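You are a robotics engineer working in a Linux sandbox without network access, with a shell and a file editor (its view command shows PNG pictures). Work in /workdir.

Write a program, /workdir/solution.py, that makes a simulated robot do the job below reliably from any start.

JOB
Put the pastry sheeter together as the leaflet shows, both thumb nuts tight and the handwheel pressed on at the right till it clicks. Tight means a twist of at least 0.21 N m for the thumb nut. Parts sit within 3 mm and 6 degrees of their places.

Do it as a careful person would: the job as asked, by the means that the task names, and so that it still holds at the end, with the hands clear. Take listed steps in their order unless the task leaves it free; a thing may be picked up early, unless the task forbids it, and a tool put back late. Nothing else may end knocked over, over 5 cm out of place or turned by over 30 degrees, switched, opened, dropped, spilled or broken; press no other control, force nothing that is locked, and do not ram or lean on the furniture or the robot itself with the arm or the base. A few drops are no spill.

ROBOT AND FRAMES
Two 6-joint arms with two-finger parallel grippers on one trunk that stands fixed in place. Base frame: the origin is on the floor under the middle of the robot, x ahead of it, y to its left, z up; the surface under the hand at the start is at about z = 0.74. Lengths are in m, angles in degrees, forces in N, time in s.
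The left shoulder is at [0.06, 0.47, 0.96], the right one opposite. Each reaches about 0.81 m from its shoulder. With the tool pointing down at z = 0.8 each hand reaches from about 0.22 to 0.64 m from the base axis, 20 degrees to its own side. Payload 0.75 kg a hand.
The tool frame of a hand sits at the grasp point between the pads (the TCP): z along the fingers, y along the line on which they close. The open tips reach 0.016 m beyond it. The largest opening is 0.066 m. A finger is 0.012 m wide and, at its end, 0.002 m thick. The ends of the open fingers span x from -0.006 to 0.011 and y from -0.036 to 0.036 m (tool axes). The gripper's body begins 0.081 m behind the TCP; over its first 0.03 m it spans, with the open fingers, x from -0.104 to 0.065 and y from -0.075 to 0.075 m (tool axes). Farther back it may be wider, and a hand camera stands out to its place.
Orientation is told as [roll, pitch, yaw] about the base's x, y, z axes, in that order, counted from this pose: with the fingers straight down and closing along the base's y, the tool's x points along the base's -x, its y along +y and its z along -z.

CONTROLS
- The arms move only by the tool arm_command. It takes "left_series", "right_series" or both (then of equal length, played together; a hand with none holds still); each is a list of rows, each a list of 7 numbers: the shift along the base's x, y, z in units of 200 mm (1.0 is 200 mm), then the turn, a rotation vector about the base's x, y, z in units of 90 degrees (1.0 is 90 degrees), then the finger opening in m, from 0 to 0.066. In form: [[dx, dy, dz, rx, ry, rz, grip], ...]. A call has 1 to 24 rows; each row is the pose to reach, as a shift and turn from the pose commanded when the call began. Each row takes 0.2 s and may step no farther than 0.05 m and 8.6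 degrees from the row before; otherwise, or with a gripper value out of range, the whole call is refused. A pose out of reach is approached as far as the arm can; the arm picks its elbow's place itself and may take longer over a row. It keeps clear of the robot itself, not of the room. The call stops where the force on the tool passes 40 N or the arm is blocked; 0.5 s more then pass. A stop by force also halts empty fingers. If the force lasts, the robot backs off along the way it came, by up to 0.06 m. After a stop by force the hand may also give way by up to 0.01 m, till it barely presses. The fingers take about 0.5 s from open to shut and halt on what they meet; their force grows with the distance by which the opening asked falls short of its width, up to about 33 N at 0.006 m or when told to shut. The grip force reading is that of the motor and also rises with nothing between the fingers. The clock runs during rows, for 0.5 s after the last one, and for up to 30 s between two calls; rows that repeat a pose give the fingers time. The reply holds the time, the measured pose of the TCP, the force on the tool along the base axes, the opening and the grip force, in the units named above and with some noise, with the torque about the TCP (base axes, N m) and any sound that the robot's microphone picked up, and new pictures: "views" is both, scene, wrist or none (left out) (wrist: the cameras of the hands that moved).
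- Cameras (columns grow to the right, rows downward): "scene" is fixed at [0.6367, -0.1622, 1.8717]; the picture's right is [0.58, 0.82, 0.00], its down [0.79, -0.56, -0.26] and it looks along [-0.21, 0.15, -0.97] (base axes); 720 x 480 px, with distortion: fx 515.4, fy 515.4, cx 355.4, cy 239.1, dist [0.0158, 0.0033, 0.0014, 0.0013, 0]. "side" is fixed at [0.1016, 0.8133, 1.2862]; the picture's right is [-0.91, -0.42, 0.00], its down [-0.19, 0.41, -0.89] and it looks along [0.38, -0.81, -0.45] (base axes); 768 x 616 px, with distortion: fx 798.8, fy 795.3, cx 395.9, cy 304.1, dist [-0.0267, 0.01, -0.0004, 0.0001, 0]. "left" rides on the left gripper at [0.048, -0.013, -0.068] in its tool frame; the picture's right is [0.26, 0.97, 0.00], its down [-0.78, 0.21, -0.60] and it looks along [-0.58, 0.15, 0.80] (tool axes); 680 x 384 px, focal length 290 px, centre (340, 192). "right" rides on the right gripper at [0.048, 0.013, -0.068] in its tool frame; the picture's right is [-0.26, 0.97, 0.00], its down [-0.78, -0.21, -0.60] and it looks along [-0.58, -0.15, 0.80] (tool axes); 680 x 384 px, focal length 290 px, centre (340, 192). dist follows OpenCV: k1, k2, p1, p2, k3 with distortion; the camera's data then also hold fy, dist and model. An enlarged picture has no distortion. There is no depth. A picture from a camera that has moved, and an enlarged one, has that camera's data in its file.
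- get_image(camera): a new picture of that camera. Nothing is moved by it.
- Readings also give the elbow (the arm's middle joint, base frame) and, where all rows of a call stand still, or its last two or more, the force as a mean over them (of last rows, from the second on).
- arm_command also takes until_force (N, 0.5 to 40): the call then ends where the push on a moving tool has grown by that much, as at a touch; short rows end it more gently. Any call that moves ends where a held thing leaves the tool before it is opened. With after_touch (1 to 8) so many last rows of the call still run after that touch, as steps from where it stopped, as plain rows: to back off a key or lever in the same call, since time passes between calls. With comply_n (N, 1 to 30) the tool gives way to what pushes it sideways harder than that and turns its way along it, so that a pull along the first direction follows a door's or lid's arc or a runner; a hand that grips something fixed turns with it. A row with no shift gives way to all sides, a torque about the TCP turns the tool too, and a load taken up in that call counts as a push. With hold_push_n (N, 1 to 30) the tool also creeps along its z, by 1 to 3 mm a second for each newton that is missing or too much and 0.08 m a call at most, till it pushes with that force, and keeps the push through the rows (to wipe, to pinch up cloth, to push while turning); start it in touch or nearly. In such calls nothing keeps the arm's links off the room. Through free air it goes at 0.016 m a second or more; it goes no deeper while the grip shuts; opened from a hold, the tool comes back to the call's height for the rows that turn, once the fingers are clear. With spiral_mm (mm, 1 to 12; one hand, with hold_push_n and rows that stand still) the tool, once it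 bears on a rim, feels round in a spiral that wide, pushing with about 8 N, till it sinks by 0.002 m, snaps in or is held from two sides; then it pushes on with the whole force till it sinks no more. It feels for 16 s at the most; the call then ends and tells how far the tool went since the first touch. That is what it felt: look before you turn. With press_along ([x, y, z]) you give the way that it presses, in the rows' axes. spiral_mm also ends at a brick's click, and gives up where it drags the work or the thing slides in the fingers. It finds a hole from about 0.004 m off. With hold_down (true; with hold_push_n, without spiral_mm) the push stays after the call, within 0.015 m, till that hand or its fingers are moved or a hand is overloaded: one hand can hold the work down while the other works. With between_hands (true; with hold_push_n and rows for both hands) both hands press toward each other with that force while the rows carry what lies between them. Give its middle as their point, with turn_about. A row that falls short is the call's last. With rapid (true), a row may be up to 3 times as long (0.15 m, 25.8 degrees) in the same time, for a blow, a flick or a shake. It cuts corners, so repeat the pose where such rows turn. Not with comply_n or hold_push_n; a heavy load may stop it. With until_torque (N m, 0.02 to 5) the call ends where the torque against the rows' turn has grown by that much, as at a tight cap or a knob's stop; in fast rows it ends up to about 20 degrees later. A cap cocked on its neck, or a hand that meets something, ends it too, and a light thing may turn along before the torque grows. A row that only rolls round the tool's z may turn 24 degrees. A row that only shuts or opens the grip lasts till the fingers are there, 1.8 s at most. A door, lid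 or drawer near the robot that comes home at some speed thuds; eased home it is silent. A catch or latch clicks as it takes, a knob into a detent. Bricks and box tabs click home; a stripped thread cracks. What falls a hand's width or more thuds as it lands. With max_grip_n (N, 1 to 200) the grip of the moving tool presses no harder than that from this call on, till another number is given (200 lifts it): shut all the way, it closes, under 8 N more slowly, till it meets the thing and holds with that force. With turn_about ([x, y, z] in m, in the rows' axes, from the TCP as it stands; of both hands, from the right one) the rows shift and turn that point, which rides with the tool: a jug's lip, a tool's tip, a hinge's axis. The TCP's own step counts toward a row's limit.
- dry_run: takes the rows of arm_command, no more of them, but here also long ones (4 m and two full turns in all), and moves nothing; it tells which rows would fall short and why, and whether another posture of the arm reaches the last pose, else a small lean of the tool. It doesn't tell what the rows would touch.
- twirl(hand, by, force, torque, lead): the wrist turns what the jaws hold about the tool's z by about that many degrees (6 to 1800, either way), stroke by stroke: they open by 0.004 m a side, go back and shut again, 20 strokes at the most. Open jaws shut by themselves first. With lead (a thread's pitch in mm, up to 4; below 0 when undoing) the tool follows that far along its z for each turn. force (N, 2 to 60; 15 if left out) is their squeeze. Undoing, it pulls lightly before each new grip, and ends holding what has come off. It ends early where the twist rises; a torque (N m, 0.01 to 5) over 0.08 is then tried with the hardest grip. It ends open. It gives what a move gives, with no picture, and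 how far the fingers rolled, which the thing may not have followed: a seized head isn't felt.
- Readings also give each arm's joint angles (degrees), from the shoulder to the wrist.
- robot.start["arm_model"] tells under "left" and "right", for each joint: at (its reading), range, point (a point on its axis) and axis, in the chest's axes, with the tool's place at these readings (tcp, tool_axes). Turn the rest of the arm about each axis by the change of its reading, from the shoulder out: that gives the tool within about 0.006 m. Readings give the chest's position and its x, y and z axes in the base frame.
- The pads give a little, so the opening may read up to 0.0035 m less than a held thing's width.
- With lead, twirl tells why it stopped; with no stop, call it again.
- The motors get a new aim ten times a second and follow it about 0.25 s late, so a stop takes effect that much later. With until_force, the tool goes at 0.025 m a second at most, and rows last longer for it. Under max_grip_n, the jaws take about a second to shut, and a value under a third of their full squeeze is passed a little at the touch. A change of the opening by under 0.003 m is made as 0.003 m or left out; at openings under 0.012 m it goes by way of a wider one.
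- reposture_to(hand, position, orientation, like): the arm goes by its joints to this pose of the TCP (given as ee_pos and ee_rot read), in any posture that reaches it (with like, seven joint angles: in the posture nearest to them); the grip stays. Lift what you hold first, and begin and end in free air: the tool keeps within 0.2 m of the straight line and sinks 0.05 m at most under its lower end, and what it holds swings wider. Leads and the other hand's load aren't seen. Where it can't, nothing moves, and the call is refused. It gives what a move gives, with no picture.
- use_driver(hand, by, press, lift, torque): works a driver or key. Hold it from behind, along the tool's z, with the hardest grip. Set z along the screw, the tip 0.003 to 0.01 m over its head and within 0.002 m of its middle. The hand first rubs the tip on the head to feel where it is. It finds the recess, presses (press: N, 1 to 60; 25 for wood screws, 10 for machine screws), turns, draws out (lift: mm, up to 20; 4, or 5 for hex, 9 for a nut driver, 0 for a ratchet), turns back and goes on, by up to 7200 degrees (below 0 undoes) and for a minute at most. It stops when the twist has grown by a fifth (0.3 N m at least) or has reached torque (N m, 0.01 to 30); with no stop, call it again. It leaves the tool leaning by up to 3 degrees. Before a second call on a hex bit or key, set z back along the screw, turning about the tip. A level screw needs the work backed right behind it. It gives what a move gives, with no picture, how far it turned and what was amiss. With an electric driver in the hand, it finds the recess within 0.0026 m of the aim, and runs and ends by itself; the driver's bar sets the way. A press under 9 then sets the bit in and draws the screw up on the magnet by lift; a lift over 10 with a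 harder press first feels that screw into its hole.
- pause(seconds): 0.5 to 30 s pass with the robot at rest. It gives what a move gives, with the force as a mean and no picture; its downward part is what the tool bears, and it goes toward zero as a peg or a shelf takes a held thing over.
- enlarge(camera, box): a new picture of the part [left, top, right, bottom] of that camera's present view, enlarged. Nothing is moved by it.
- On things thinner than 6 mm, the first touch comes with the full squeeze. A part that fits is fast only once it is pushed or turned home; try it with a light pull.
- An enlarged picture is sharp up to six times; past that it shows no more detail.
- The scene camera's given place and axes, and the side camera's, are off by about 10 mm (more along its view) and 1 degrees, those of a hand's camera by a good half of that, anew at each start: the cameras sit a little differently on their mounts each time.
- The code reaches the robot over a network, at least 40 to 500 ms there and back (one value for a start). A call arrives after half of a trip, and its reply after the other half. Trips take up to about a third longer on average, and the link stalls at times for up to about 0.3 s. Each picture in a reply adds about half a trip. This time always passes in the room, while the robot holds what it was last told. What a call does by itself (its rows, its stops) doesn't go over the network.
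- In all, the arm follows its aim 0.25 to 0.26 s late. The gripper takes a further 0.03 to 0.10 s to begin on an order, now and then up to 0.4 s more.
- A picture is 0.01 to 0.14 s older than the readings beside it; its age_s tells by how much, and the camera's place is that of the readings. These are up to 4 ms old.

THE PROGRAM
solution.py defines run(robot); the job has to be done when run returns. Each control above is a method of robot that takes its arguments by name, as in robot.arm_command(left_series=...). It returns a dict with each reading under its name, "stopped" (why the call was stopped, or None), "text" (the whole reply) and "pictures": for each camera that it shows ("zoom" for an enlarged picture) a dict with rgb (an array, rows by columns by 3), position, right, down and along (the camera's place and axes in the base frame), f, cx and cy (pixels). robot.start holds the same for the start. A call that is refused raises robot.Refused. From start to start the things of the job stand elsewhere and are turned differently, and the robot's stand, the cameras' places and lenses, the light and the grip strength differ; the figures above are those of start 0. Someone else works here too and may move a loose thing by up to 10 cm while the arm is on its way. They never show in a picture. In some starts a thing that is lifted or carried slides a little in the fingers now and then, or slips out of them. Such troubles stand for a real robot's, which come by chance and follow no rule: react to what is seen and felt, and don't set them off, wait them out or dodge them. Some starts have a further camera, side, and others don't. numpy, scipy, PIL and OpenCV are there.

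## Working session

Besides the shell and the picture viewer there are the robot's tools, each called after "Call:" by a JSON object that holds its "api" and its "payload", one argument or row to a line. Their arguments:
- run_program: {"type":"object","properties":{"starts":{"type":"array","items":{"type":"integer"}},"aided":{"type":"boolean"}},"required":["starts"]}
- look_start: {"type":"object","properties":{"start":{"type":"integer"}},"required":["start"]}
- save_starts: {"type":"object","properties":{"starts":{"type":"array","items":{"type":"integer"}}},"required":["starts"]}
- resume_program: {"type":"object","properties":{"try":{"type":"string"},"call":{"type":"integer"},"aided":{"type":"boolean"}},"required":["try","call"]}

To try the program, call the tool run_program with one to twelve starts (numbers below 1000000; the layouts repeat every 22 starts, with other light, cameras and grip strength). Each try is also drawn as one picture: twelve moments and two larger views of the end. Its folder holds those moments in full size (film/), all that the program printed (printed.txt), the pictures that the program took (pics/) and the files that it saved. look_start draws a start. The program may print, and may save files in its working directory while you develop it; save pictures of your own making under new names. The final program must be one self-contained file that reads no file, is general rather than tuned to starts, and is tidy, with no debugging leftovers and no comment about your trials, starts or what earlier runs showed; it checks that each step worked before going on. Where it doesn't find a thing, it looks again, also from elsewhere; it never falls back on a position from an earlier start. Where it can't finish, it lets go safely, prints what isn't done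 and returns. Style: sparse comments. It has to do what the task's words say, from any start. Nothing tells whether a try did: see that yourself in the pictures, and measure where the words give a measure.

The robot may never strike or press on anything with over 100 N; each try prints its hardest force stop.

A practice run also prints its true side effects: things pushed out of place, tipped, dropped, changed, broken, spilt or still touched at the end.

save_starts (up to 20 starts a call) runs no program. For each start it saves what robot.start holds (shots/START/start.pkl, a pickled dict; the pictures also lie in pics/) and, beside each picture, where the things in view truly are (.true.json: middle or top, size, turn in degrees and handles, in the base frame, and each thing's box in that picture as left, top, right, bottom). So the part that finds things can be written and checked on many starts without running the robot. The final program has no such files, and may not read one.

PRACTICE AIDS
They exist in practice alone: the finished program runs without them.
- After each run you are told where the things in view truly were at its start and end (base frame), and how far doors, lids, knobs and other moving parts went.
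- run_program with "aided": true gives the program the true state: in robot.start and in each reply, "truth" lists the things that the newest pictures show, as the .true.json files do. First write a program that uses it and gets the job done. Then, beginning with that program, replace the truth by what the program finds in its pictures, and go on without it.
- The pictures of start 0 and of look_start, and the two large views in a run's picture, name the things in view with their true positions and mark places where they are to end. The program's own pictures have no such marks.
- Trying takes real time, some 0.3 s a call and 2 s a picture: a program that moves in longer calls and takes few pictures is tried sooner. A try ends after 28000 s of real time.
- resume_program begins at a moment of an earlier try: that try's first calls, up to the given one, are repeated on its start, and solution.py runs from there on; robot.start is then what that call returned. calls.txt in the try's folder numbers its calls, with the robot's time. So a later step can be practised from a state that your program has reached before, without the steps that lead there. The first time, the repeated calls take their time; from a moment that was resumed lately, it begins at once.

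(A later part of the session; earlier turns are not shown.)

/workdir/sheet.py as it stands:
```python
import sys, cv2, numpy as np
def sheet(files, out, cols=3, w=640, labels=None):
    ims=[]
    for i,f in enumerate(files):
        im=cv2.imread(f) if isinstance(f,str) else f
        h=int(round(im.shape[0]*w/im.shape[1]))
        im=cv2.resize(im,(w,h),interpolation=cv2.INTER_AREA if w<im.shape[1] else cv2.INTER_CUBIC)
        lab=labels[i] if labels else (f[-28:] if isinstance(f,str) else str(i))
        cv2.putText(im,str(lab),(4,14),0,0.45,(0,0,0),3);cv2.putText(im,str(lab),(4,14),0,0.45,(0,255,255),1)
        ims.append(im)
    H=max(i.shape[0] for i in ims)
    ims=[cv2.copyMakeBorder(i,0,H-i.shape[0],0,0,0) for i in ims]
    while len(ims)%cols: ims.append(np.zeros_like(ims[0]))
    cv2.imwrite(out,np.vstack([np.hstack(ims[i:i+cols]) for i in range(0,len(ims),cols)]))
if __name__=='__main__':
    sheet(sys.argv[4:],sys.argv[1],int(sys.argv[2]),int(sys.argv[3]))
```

```bash
cd /workdir && ls -la . src dev && cat dev/mk.sh dev/core.py
```

```text
.:
total 72
drwxr-xr-x  9 agent agent  4096 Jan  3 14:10 .
drwxr-xr-x 22 root  root   4096 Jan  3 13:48 ..
drwxr-xr-x  2 agent agent  4096 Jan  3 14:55 dev
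drwxr-xr-x  2 agent agent  4096 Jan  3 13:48 pics
drwxr-xr-x 20 agent agent  4096 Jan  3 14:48 runs
-rw-r--r--  1 agent agent   883 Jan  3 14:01 sheet.py
drwxr-xr-x 42 agent agent  4096 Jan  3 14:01 shots
-rw-r--r--  1 agent agent 27110 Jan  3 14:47 solution.py
drwxr-xr-x  2 agent agent  4096 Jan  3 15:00 src
drwxr-xr-x  3 agent agent  4096 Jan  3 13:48 start0
drwxr-xr-x  2 agent agent  4096 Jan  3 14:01 v

dev:
total 228
drwxr-xr-x 2 agent agent  4096 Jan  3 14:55 .
drwxr-xr-x 9 agent agent  4096 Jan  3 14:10 ..
-rw-r--r-- 1 agent agent   605 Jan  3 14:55 c2.py
-rw-r--r-- 1 agent agent   645 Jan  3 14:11 cal_frame.py
-rw-r--r-- 1 agent agent  2084 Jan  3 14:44 calp.py
-rw-r--r-- 1 agent agent  1173 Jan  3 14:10 core.py
-rw-r--r-- 1 agent agent  1638 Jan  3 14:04 ex0.py
-rw-r--r-- 1 agent agent  1570 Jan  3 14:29 ex1.py
-rw-r--r-- 1 agent agent   295 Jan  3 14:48 fi3.py
-rw-r--r-- 1 agent agent   734 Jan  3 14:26 fing0.py
-rw-r--r-- 1 agent agent   753 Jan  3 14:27 fing1.py
-rw-r--r-- 1 agent agent  1534 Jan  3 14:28 fing2.py
-rw-r--r-- 1 agent agent   896 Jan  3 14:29 fr1.py
-rw-r--r-- 1 agent agent   557 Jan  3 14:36 fr2.py
-rw-r--r-- 1 agent agent  1247 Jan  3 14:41 fr3.py
-rw-r--r-- 1 agent agent  1245 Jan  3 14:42 fr4.py
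-rw-r--r-- 1 agent agent  2022 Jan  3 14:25 kin1.py
-rw-r--r-- 1 agent agent 42156 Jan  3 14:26 kin2.pkl
-rw-r--r-- 1 agent agent  1296 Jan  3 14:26 kin2.py
-rw-r--r-- 1 agent agent   225 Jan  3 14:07 lg.py
-rw-r--r-- 1 agent agent   792 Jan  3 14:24 loc1.py
-rw-r--r-- 1 agent agent  9857 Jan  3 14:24 loc1_0.pkl
-rw-r--r-- 1 agent agent  9857 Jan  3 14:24 loc1_1.pkl
-rw-r--r-- 1 agent agent  9857 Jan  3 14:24 loc1_12.pkl
-rw-r--r-- 1 agent agent   360 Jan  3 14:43 look7.py
-rwxr-xr-x 1 agent agent    95 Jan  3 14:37 mk.sh
-rw-r--r-- 1 agent agent  1412 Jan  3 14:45 o1.txt
-rw-r--r-- 1 agent agent  1108 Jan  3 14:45 o2.txt
-rw-r--r-- 1 agent agent  2707 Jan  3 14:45 p_all.pkl
-rw-r--r-- 1 agent agent  1045 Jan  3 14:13 p_frame.pkl
-rw-r--r-- 1 agent agent  6830 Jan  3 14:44 pm.py
-rw-r--r-- 1 agent agent  1817 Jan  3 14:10 pnp0.pkl
-rw-r--r-- 1 agent agent  3485 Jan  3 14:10 pnp0.py
-rw-r--r-- 1 agent agent  1851 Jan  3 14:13 pnp1.pkl
-rw-r--r-- 1 agent agent  1224 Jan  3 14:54 tray.py
-rw-r--r-- 1 agent agent   290 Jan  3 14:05 truth.py
-rw-r--r-- 1 agent agent  1071 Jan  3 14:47 x_fi.py
-rw-r--r-- 1 agent agent  1342 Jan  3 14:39 x_fr.py
-rw-r--r-- 1 agent agent   864 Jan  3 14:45 z1.py
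-rw-r--r-- 1 agent agent  1000 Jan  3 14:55 z2.py

src:
total 56
drwxr-xr-x 2 agent agent  4096 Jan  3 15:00 .
drwxr-xr-x 9 agent agent  4096 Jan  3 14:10 ..
-rw-r--r-- 1 agent agent  2230 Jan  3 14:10 00_math.py
-rw-r--r-- 1 agent agent  7227 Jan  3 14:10 10_shape.py
-rw-r--r-- 1 agent agent 12077 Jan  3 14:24 20_vision.py
-rw-r--r-- 1 agent agent  5658 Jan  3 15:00 30_kin.py
-rw-r--r-- 1 agent agent  2084 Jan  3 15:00 35_hand.py
-rw-r--r-- 1 agent agent  9913 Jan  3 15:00 40_parts.py
#!/bin/bash
# mk.sh extra files... -> solution.py
cd /workdir; cat src/*.py "$@" > solution.py
import glob,sys,pickle,time,json
sys.path.insert(0,'/workdir'); sys.path.insert(0,'/workdir/dev')
for _f in sorted(glob.glob('/workdir/src/*.py')):
    exec(compile(open(_f).read(),_f,'exec'))
from sheet import sheet
np.set_printoptions(suppress=True,precision=2,linewidth=170)
def load(run,name='log.pkl'): return pickle.load(open(f'/workdir/runs/{run}/{name}','rb'))
def draw(shot,view,bodies,others=(),up=1,gap=3,gamma=0.8,crop=None,reach=0.6*MM):
    im=(255*(view.rgb[...,::-1]/255.)**gamma).astype(np.uint8)
    im=cv2.resize(im,None,fx=up,fy=up,interpolation=cv2.INTER_CUBIC)
    one=Shot(shot.T,[view],shot.riders); allp=[]
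    for b in bodies:
        P,t=one.visible(view,b,others,gap)
        if not len(P): continue
        m=Matches(one,view,b,P,t,reach); s=m.support(); allp.append(m.uv)
        for (u,v),q in zip((m.uv+0.5)*up-0.5,s):
            cv2.circle(im,(int(round(u*16)),int(round(v*16))),int(8*up**.5),(0,255,0) if q>0.4 else (255,0,255),-1,cv2.LINE_AA,4)
    if crop is not None and allp:
        p=np.vstack(allp)*up; lo=np.maximum(p.min(0)-crop,0).astype(int); hi=(p.max(0)+crop).astype(int)
        im=im[lo[1]:hi[1],lo[0]:hi[0]]
    return im
```

```bash
cd /workdir && cat src/00_math.py src/10_shape.py src/20_vision.py
```

```text
"""Assembles the pastry sheeter.

Every part has a small CAD model whose edges are fitted to the pictures. The world
frame sits on the mat under the middle of the sheeter: x away from the robot, y to
the left, z up. Lengths are in metres, but shapes are drawn in millimetres.
"""
import itertools

import cv2
import numpy as np
from scipy.optimize import least_squares
from scipy.spatial import ConvexHull
from scipy.spatial.transform import Rotation

MM = 1e-3
DEG = np.pi / 180
X, Y, Z = np.eye(3)
norm = np.linalg.norm


def unit(v):
    v = np.asarray(v, float)
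    return v / np.maximum(norm(v, axis=-1, keepdims=True), 1e-12)


def turn(vector):
    return cv2.Rodrigues(np.asarray(vector, float))[0]


def turn_vector(R):
    return Rotation.from_matrix(R).as_rotvec()


def pose(p=(0, 0, 0), R=None):
    T = np.eye(4)
    T[:3, 3] = p
    if R is not None:
        T[:3, :3] = R
    return T


def inv(T):
    return pose(-T[:3, :3].T @ T[:3, 3], T[:3, :3].T)


def apply(T, points):
    return np.asarray(points) @ T[:3, :3].T + T[:3, 3]


def moved(T, step, about=None):
    """T shifted by step[:3] and turned by step[3:], both in the outer frame's axes."""
    about = T[:3, 3] if about is None else about
    R = turn(step[3:]) if len(step) > 3 else np.eye(3)
    return pose(about + R @ (T[:3, 3] - about) + step[:3], R @ T[:3, :3])


def offset(T, origin):
    """The step that takes origin to T."""
    return np.r_[T[:3, 3] - origin[:3, 3], turn_vector(T[:3, :3] @ origin[:3, :3].T)]


def blend(A, B, share):
    return moved(A, offset(B, A) * share)


def across(axis):
    a = unit(np.cross(axis, X if abs(axis[0]) < 0.7 else Y))
    return a, np.cross(axis, a)


def swing(a, b):
    """The shortest turn that takes direction a to direction b."""
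    axis = np.cross(a, b)
    angle = np.arctan2(norm(axis), a @ b)
    return turn((unit(axis) if norm(axis) > 1e-9 else across(unit(a))[0]) * angle)


def stiffness(shift, angle, axes=None):
    """Information matrix of a pose known to these spreads along the given axes."""
    spread = np.r_[np.broadcast_to(shift, 3), np.broadcast_to(angle, 3)]
    B = np.kron(np.eye(2), np.eye(3) if axes is None else axes)
    return B @ np.diag(spread ** -2.0) @ B.T


# ---------------------------------------------------------------- shapes

class Shape:
    """A union of convex solids, with points sampled on its visible edges."""

    def __init__(self, spacing=0.7):
        self.spacing = spacing * MM
        self.planes, self.corners, self.samples = [], [], []

    def solid(self, points):
        points = np.asarray(points, float) * MM
        hull = ConvexHull(points)
        planes = hull.equations
        _, first = np.unique(np.round(planes, 4) + 0.0, axis=0, return_index=True)
        self.planes.append(planes[first])
        self.corners.append(points[hull.vertices])
        return hull

    def _sample(self, P, tangent, n1, n2, radius, kind):
        n = len(P)
        columns = [P] + [np.broadcast_to(v, (n, 3)) for v in (tangent, n1, n2)]
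        self.samples.append(np.column_stack(columns + [np.full(n, radius), np.full(n, kind)]))

    def _along(self, a, b, trim=0.0):
        length = norm(b - a) - 2 * trim
        n = max(1, round(length / self.spacing))
        return a + np.outer(trim + (np.arange(n) + 0.5) / n * length, unit(b - a))

    def hull(self, points, bevel=0.0):
        hull = self.solid(points)
        normals = hull.equations[:, :3]
        for i, (face, others) in enumerate(zip(hull.simplices, hull.neighbors)):
            for k, j in enumerate(others):
                if j > i and normals[i] @ normals[j] < 0.97:
                    a, b = hull.points[np.delete(face, k)]
                    if norm(b - a) > (2 * bevel + 0.5) * MM:
                        self._sample(self._along(a, b, bevel * MM), unit(b - a),
                                     normals[i], normals[j], bevel * MM, 0)
        return self

    def box(self, x, y, z, bevel=0.0):
        return self.hull(list(itertools.product(x, y, z)), bevel)

    def prism(self, axis, ends, outline):
        return self.hull([np.insert(np.array(p, float), axis, e) for p in outline for e in ends])

    def ring(self, centre, axis, radius):
        a, b = across(axis)
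        t = np.linspace(0, 2 * np.pi, max(12, round(2 * np.pi * radius * MM / self.spacing)), False)
        out = np.outer(np.cos(t), a) + np.outer(np.sin(t), b)
        self._sample((np.asarray(centre) + radius * out) * MM, np.cross(axis, out), axis, axis, 0, 1)
        return self

    def lathe(self, origin, axis, profile, rings=None, barrel=True):
        """A convex turned solid; profile lists (height, radius), rings its sharp corners."""
        a, b = across(axis)
        t = np.arange(12) * np.pi / 6
        out = np.outer(np.cos(t), a) + np.outer(np.sin(t), b)
        centres = [np.asarray(origin) + h * axis for h, _ in profile]
        self.solid(np.vstack([c + r * out for c, (_, r) in zip(centres, profile)]))
        for i in range(len(profile)) if rings is None else rings:
            self.ring(centres[i], axis, profile[i][1])
        for i in range(len(profile) - 1):
            if barrel and profile[i][1] == profile[i + 1][1]:
                self._sample(self._along(centres[i] * MM, centres[i + 1] * MM), axis, a, b,
                             profile[i][1] * MM, 2)
        return self

    def done(self):
        most = max(len(p) for p in self.planes)
        self.faces = np.array([np.vstack([p] + [p[:1]] * (most - len(p))) for p in self.planes])
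        self.low = np.array([c.min(0) for c in self.corners])
        self.high = np.array([c.max(0) for c in self.corners])
        self.vertices = np.vstack(self.corners)
        self.centre = (self.low.min(0) + self.high.max(0)) / 2
        self.radius = norm(self.vertices - self.centre, axis=1).max()
        self.edges = np.zeros((0, 14))
        if self.samples:
            edges = np.vstack(self.samples)
            self.edges = edges[(edges[:, 13] > 0) | self._creased(edges)]
        self.rank = np.arange(len(self.edges)) * 0.618034 % 1
        return self

    def _creased(self, edges):
        """False for seams, where solids meet flush, and for buried edges."""
        P, a = edges[:, :3], edges[:, 6:9]
        b = np.cross(edges[:, 3:6], a)
        inside = sum(self.distance(P + 0.15 * MM * (np.cos(t) * a + np.sin(t) * b)) < 0
                     for t in (np.arange(16) + 0.5) * np.pi / 8)
        return (inside != 8) & (inside < 15)

    def distance(self, P):
        """Signed distance of points from the shape, a little short near its corners."""
        best = np.full(len(P), 1.0)
        for planes in self.planes:
            best = np.minimum(best, (P @ planes[:, :3].T + planes[:, 3]).max(1))
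        return best

    def hides(self, eye, P, margin):
        """Which points the shape, grown by margin, covers as seen from eye."""
        hidden = np.zeros(len(P), bool)
        rays = P - eye
        length = norm(rays, axis=1)
        centres, radii = (self.low + self.high) / 2 - eye, norm(self.high - self.low, axis=1) / 2
        ahead = (rays / length[:, None]) @ centres.T
        miss = (centres ** 2).sum(1) - ahead ** 2
        point, solid = np.nonzero((miss < (radii + 2 * abs(margin)) ** 2)
                                  & (ahead - radii < length[:, None]))
        if len(point):
            faces = self.faces[solid]
            slope = np.einsum('nkj,nj->nk', faces[..., :3], rays[point])
            slope[np.abs(slope) < 1e-12] = 1e-12
            t = -(faces[..., :3] @ eye + faces[..., 3] - margin) / slope
            enter = np.where(slope < 0, t, 0).max(1)
            leave = np.where(slope > 0, t, 1).min(1)
            hidden[point[(enter < leave) & (enter < 1 - 2.5 * max(margin, 0) / length[point])]] = True
        return hidden

    def outline(self, eye, share=1.0):
        """Edge points as they appear from eye: place, direction, and a point to test for cover."""
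        e = self.edges[self.rank < share] if share < 1 else self.edges
        sharp = e[e[:, 13] == 0]
        P, t, n1, n2, r = sharp[:, :3], sharp[:, 3:6], sharp[:, 6:9], sharp[:, 9:12], sharp[:, 12:13]
        sight = unit(eye - P)
        f1, f2 = (n1 * sight).sum(1), (n2 * sight).sum(1)
        ridge = (n1 + n2) / (1 + (n1 * n2).sum(1))[:, None]
        side = unit(np.cross(t, sight))
        side *= np.sign((side * ridge).sum(1))[:, None]
        seen = P + r * (np.where((f1 * f2 < 0)[:, None], side, unit(ridge)) - ridge)
        front = np.maximum(f1, f2) > 0
        rings, barrels = e[e[:, 13] == 1], e[e[:, 13] == 2]
        side = unit(np.cross(barrels[:, 3:6], eye - barrels[:, :3])) * barrels[:, 12:13]
        rest = [rings[:, :3], barrels[:, :3] + side, barrels[:, :3] - side]
        return (np.vstack([seen[front]] + rest),
                np.vstack([t[front], rings[:, 3:6], barrels[:, 3:6], barrels[:, 3:6]]),
                np.vstack([P[front]] + rest))


class Body:
    def __init__(self, shape, T, name='', margin=0.7 * MM):
        self.shape, self.T, self.name, self.margin = shape, T, name, margin

    @property
    def centre(self):
        return apply(self.T, self.shape.centre)

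    def hides(self, eye, P, margin=None):
        back = inv(self.T)
        return self.shape.hides(apply(back, eye), apply(back, P), self.margin if margin is None else margin)

    def distance(self, P):
        return self.shape.distance(apply(inv(self.T), P))


# ---------------------------------------------------------------- pictures and edge fitting

class View:
    """One picture as a pinhole image."""

    def __init__(self, picture):
        self.rgb, self.f = picture['rgb'], float(picture['f'])
        self.c = np.array([picture['cx'], picture['cy']], float)
        self.size = np.array(self.rgb.shape[1::-1])
        if picture.get('dist') is not None:
            lens = np.array([[self.f, 0, self.c[0]], [0, picture['fy'], self.c[1]], [0, 0, 1]])
            ideal = np.array([[self.f, 0, self.c[0]], [0, self.f, self.c[1]], [0, 0, 1]])
            self.rgb = cv2.undistort(self.rgb, lens, np.asarray(picture['dist'], float), None, ideal)
        self.c -= 0.5
        self._levels, self._closeness = [], {}

    def level(self, k):
        if not self._levels:
            lifted = (self.rgb.astype(np.float32) + 12) ** 0.55 * 12
            self._levels = [cv2.GaussianBlur(lifted, (0, 0), 0.7)]
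        while len(self._levels) <= k:
            self._levels.append(cv2.pyrDown(self._levels[-1]))
        return self._levels[k]

    def project(self, C):
        return C[..., :2] / np.maximum(C[..., 2:], 1e-4) * self.f + self.c

    def rays(self, uv):
        uv = np.asarray(uv, float)
        return np.concatenate([(uv - self.c) / self.f, np.ones(uv.shape[:-1] + (1,))], -1)

    def contains(self, uv, border=3):
        return ((uv > border) & (uv < self.size - 1 - border)).all(-1)

    def closeness(self, k):
        """For eight directions, how near each pixel of pyramid level k is to such an edge."""
        if k not in self._closeness:
            image = self.level(k)
            gx, gy = (cv2.Sobel(image, cv2.CV_32F, *d, scale=0.125) for d in ((1, 0), (0, 1)))
            xx, yy, xy = (gx * gx).sum(2), (gy * gy).sum(2), (gx * gy).sum(2)
            angle, size = 0.5 * np.arctan2(2 * xy, xx - yy), np.sqrt(xx + yy)
            dx, dy = ((size * trig(angle) * 50).astype(np.int16) for trig in (np.cos, np.sin))
            floor = max(2.2, 2.8 * np.median(size)) * 50
            edge = cv2.Canny(dx, dy, floor, 1.6 * floor, L2gradient=True) > 0
            maps = []
            for b in range(8):
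                along = edge & (np.abs((angle - b * np.pi / 8 + np.pi / 2) % np.pi - np.pi / 2) < 0.33)
                gap = cv2.distanceTransform((~along).astype(np.uint8), cv2.DIST_L2, 3)
                maps.append(np.pad(1 / (1 + (np.minimum(gap, 50) / 1.8) ** 2), 1, constant_values=0.15))
            self._closeness[k] = np.array(maps, np.float32)
        return self._closeness[k]

    def agreement(self, uv, tangent, k):
        """Mean closeness to image edges over the last axis of points with these directions."""
        maps = self.closeness(k)
        b = np.round(np.arctan2(-tangent[..., 0], tangent[..., 1]) * 8 / np.pi).astype(int) % 8
        at = np.clip(uv / 2 ** k + 1.5, 0, np.array(maps.shape[:0:-1]) - 1).astype(int)
        return maps[b, at[..., 1], at[..., 0]].mean(-1)

    def edges_near(self, uv, normal, reach):
        """The strongest edges across each point: offsets in pixels and weights from 0 to 1."""
        k = int(np.clip(np.ceil(np.log2(max(np.median(reach), 1) / 9)), 0, 4))
        scale = 2.0 ** k
        half = int(np.clip(np.ceil(reach.max() / scale), 3, 16)) + 2
        out = np.arange(-half, half + 1)
        tangent = normal[:, ::-1] * [-1, 1]
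        at = (uv[:, None, None] / scale + out[None, :, None, None] * normal[:, None, None]
              + np.array([-2.6, -1.3, 0, 1.3, 2.6])[None, None, :, None] * tangent[:, None, None])
        patch = cv2.remap(self.level(k), at.reshape(len(uv), -1, 2).astype(np.float32), None,
                          cv2.INTER_LINEAR, borderMode=cv2.BORDER_REPLICATE).reshape(len(uv), -1, 5, 3)
        middle = patch.mean(2)
        cross = ((middle[:, 2:] - middle[:, :-2]) ** 2).sum(2) / 4
        lengthwise = ((patch[:, 1:-1, 3:].sum(2) - patch[:, 1:-1, :2].sum(2)) ** 2).sum(2) / 61
        s = np.sqrt(cross)
        a, b, c = s[:, :-2], s[:, 1:-1], s[:, 2:]
        power = np.maximum(cross - 4 * lengthwise - 1.0, 0)[:, 1:-1]
        place = (out[2:-2] + 0.5 * (a - c) / np.minimum(a - 2 * b + c, -1e-6)) * scale
        weight = np.where((b > a) & (b >= c) & (np.abs(place) <= reach[:, None] + scale),
                          power / (power + 9) * (1 + 0.25 * np.log1p(power / 100)) / 1.5, 0)
        best = np.argsort(-weight, 1)[:, :4]
        return np.take_along_axis(np.clip(place, -1e3, 1e3), best, 1), np.take_along_axis(weight, best, 1)


class Shot:
    """Pictures taken from one camera pose T, with whatever rides along with the camera."""

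    def __init__(self, T, views=(), riders=()):
        self.T, self.views, self.riders = T, list(views), list(riders)

    def covers(self):
        return [Body(b.shape, self.T @ b.T, b.name, b.margin) for b in self.riders]

    def visible(self, view, body, others, gap=6.0):
        """Points on the body's edges that this view shows, about gap pixels apart."""
        eye, back = self.T[:3, 3], inv(self.T)
        local = apply(inv(body.T), eye)
        near = max(norm(local - body.shape.centre) - 0.6 * body.shape.radius, 0.06)
        P, t, probe = body.shape.outline(local, body.shape.spacing * view.f / near / gap)
        C = apply(back @ body.T, P)
        uv = view.project(C)
        keep = (C[:, 2] > 0.02) & view.contains(uv)
        for other in self.views:
            if other.f > 1.4 * view.f:
                keep &= ~other.contains(other.project(C), 12)
        t = t @ body.T[:3, :3].T
        P = apply(body.T, P)
        keep &= np.abs((unit(P - eye) * t).sum(1)) < 0.97
        P, t, probe = P[keep], t[keep], probe[keep]
        keep = ~body.shape.hides(local, probe, -0.06 * MM)
        P, t = P[keep], t[keep]
        for other in list(others) + self.covers():
            if other is not body and len(P):
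                keep = ~other.hides(eye, P)
                P, t = P[keep], t[keep]
        return P, t


class Matches:
    """Model points of one view and body with the image edges found beside them."""

    def __init__(self, shot, view, body, P, t, reach):
        self.shot, self.view, self.body = shot, view, body
        self.local = apply(inv(body.T), P)
        back = inv(shot.T)
        C = apply(back, P)
        self.uv = view.project(C)
        tangent = unit(view.project(apply(back, P + 1e-4 * t)) - self.uv)
        self.normal = tangent[:, ::-1] * [1, -1]
        self.pixel = C[:, 2] / view.f
        self.reach = np.maximum(reach / self.pixel, 2.5)
        self.found, self.weight = view.edges_near(self.uv, self.normal, self.reach)

    def residuals(self):
        """World points, offsets to the found edges, and pixels per metre of point motion."""
        P = apply(self.body.T, self.local)
        C = apply(inv(self.shot.T), P)
        shift = ((self.view.project(C) - self.uv) * self.normal).sum(1)
        g = np.column_stack([self.normal, -(self.normal * C[:, :2]).sum(1) / C[:, 2]])
        return P, self.found - shift[:, None], g @ self.shot.T[:3, :3].T * (self.view.f / C[:, 2:])

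    def support(self, slack=0.2 * MM):
        _, r, _ = self.residuals()
        spread = np.hypot(0.9, slack / self.pixel)[:, None]
        return (np.minimum(self.weight * 1.7, 1) * np.exp(-0.5 * (r / spread) ** 2)).max(1)


def match(shots, bodies, others, reach, gap=6.0):
    found = []
    for shot in shots:
        for view in shot.views:
            for body in bodies:
                P, t = shot.visible(view, body, others, gap)
                if len(P):
                    found.append(Matches(shot, view, body, P, t, reach))
    return found


class Fit:
    """Quality of a pose: the share of edge points confirmed, their number and the pose's information."""

    def __init__(self, T, matches, information):
        support = np.concatenate([m.support() for m in matches] + [np.zeros(0)])
        self.T, self.count, self.information = T, len(support), information
        self.score = support.sum() / (len(support) + 10)

    def spread(self, point):
        """Largest standard error of the place of a point that moves with the pose."""
        arm = point - self.T[:3, 3]
        J = np.hstack([np.eye(3), np.cross(np.eye(3), arm).T])
        return np.sqrt(np.linalg.eigvalsh(J @ np.linalg.solve(self.information, J.T))[-1])


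def fit(free, shots, bodies, others, reach, prior, centre=None, gap=6.0):
    """Moves free, a shot or a body, until the bodies' edges lie on those in the pictures.

    reach is how far off they may be at first; prior ties the pose to centre."""
    centre = free.T.copy() if centre is None else centre
    sign = -1 if isinstance(free, Shot) else 1
    reaches = [reach]
    while reaches[-1] > 0.7 * MM:
        reaches.append(max(reaches[-1] / 2.2, 0.6 * MM))
    matches, H = [], prior
    for reach in reaches:
        matches = match(shots, bodies, others, reach, gap if reach < 2 * MM else 1.6 * gap)
        for tight in (0.55, 0.45, 0.35, 0.3, 0.25):
            H, b = prior.copy(), prior @ offset(centre, free.T)
            for m in matches:
                P, r, g = m.residuals()
                spread = np.maximum(m.reach * tight, 0.8)[:, None]
                w = m.weight * np.exp(-0.5 * (r / spread) ** 2)
                w /= w.sum(1, keepdims=True) + 0.12
                w /= 2 + (0.25 * MM / m.pixel[:, None]) ** 2 + 0.3 * spread ** 2
                J = sign * np.hstack([g, np.cross(P - free.T[:3, 3], g)])
                H += J.T @ (J * w.sum(1)[:, None])
                b += J.T @ (w * r).sum(1)
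            free.T = moved(free.T, 1.2 * np.linalg.solve(H, b))
    return Fit(free.T.copy(), matches, H)


def scatter(information, count):
    """Pose steps spread over what the information allows, the first of them zero."""
    steps = np.random.default_rng(1).normal(size=(count, 6))
    steps[0] = 0
    return steps @ np.linalg.cholesky(np.linalg.inv(information)).T


def search(free, shots, bodies, others, prior, grain, count=2500, keep=4):
    """Like fit, but first tries many poses that prior allows; grain is their finest detail."""
    centre, steps = free.T.copy(), scatter(prior, count)
    sign = -1 if isinstance(free, Shot) else 1
    seen = []
    for shot in shots:
        for view in shot.views:
            parts = [shot.visible(view, body, others, 8) for body in bodies]
            P, t = (np.vstack([p[i] for p in parts]) for i in (0, 1))
            if len(P) > 8:
                some = np.linspace(0, len(P) - 1, min(len(P), 220)).astype(int)
                seen.append((view, inv(shot.T), P[some], t[some], len(P)))

    def rate(steps, grain):
        R = Rotation.from_rotvec(sign * steps[:, 3:]).as_matrix()
        total = np.zeros(len(steps))
        for view, back, P, t, weight in seen:
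            M = back[:3, :3] @ R
            C = (P - centre[:3, 3]) @ M.transpose(0, 2, 1) \
                + apply(back, centre[:3, 3] + sign * steps[:, :3])[:, None]
            uv = view.project(C)
            k = int(np.clip(np.round(np.log2(grain * view.f / max(np.median(C[0, :, 2]), 0.02) / 2)), 0, 3))
            total += weight * view.agreement(uv, view.project(C[0] + 1e-4 * t @ M[0].T) - uv[0], k)
        return total / max(sum(s[-1] for s in seen), 1) - 0.002 * ((steps @ prior) * steps).sum(1)

    seeds = steps[np.argsort(-rate(steps, 2 * grain))[:3 * keep]]
    for shrink in (0.35, 0.15):
        near = seeds[:, None] + steps[None, :count // 12] * shrink
        rates = rate(near.reshape(-1, 6), grain).reshape(len(seeds), -1)
        seeds = near[np.arange(len(seeds)), rates.argmax(1)]
    fits = []
    for step in [steps[0], *seeds[np.argsort(-rates.max(1))[:keep]]]:
        free.T = moved(centre, step)
        fits.append(fit(free, shots, bodies, others, 1.5 * grain, prior, centre))
    best = max(fits, key=lambda f: f.score)
    free.T = best.T.copy()
    return best


def camera_pose(picture):
    axes = np.column_stack([picture[k] for k in ('right', 'down', 'along')])
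    u, _, vt = np.linalg.svd(axes)
    return pose(picture['position'], u @ vt)
```

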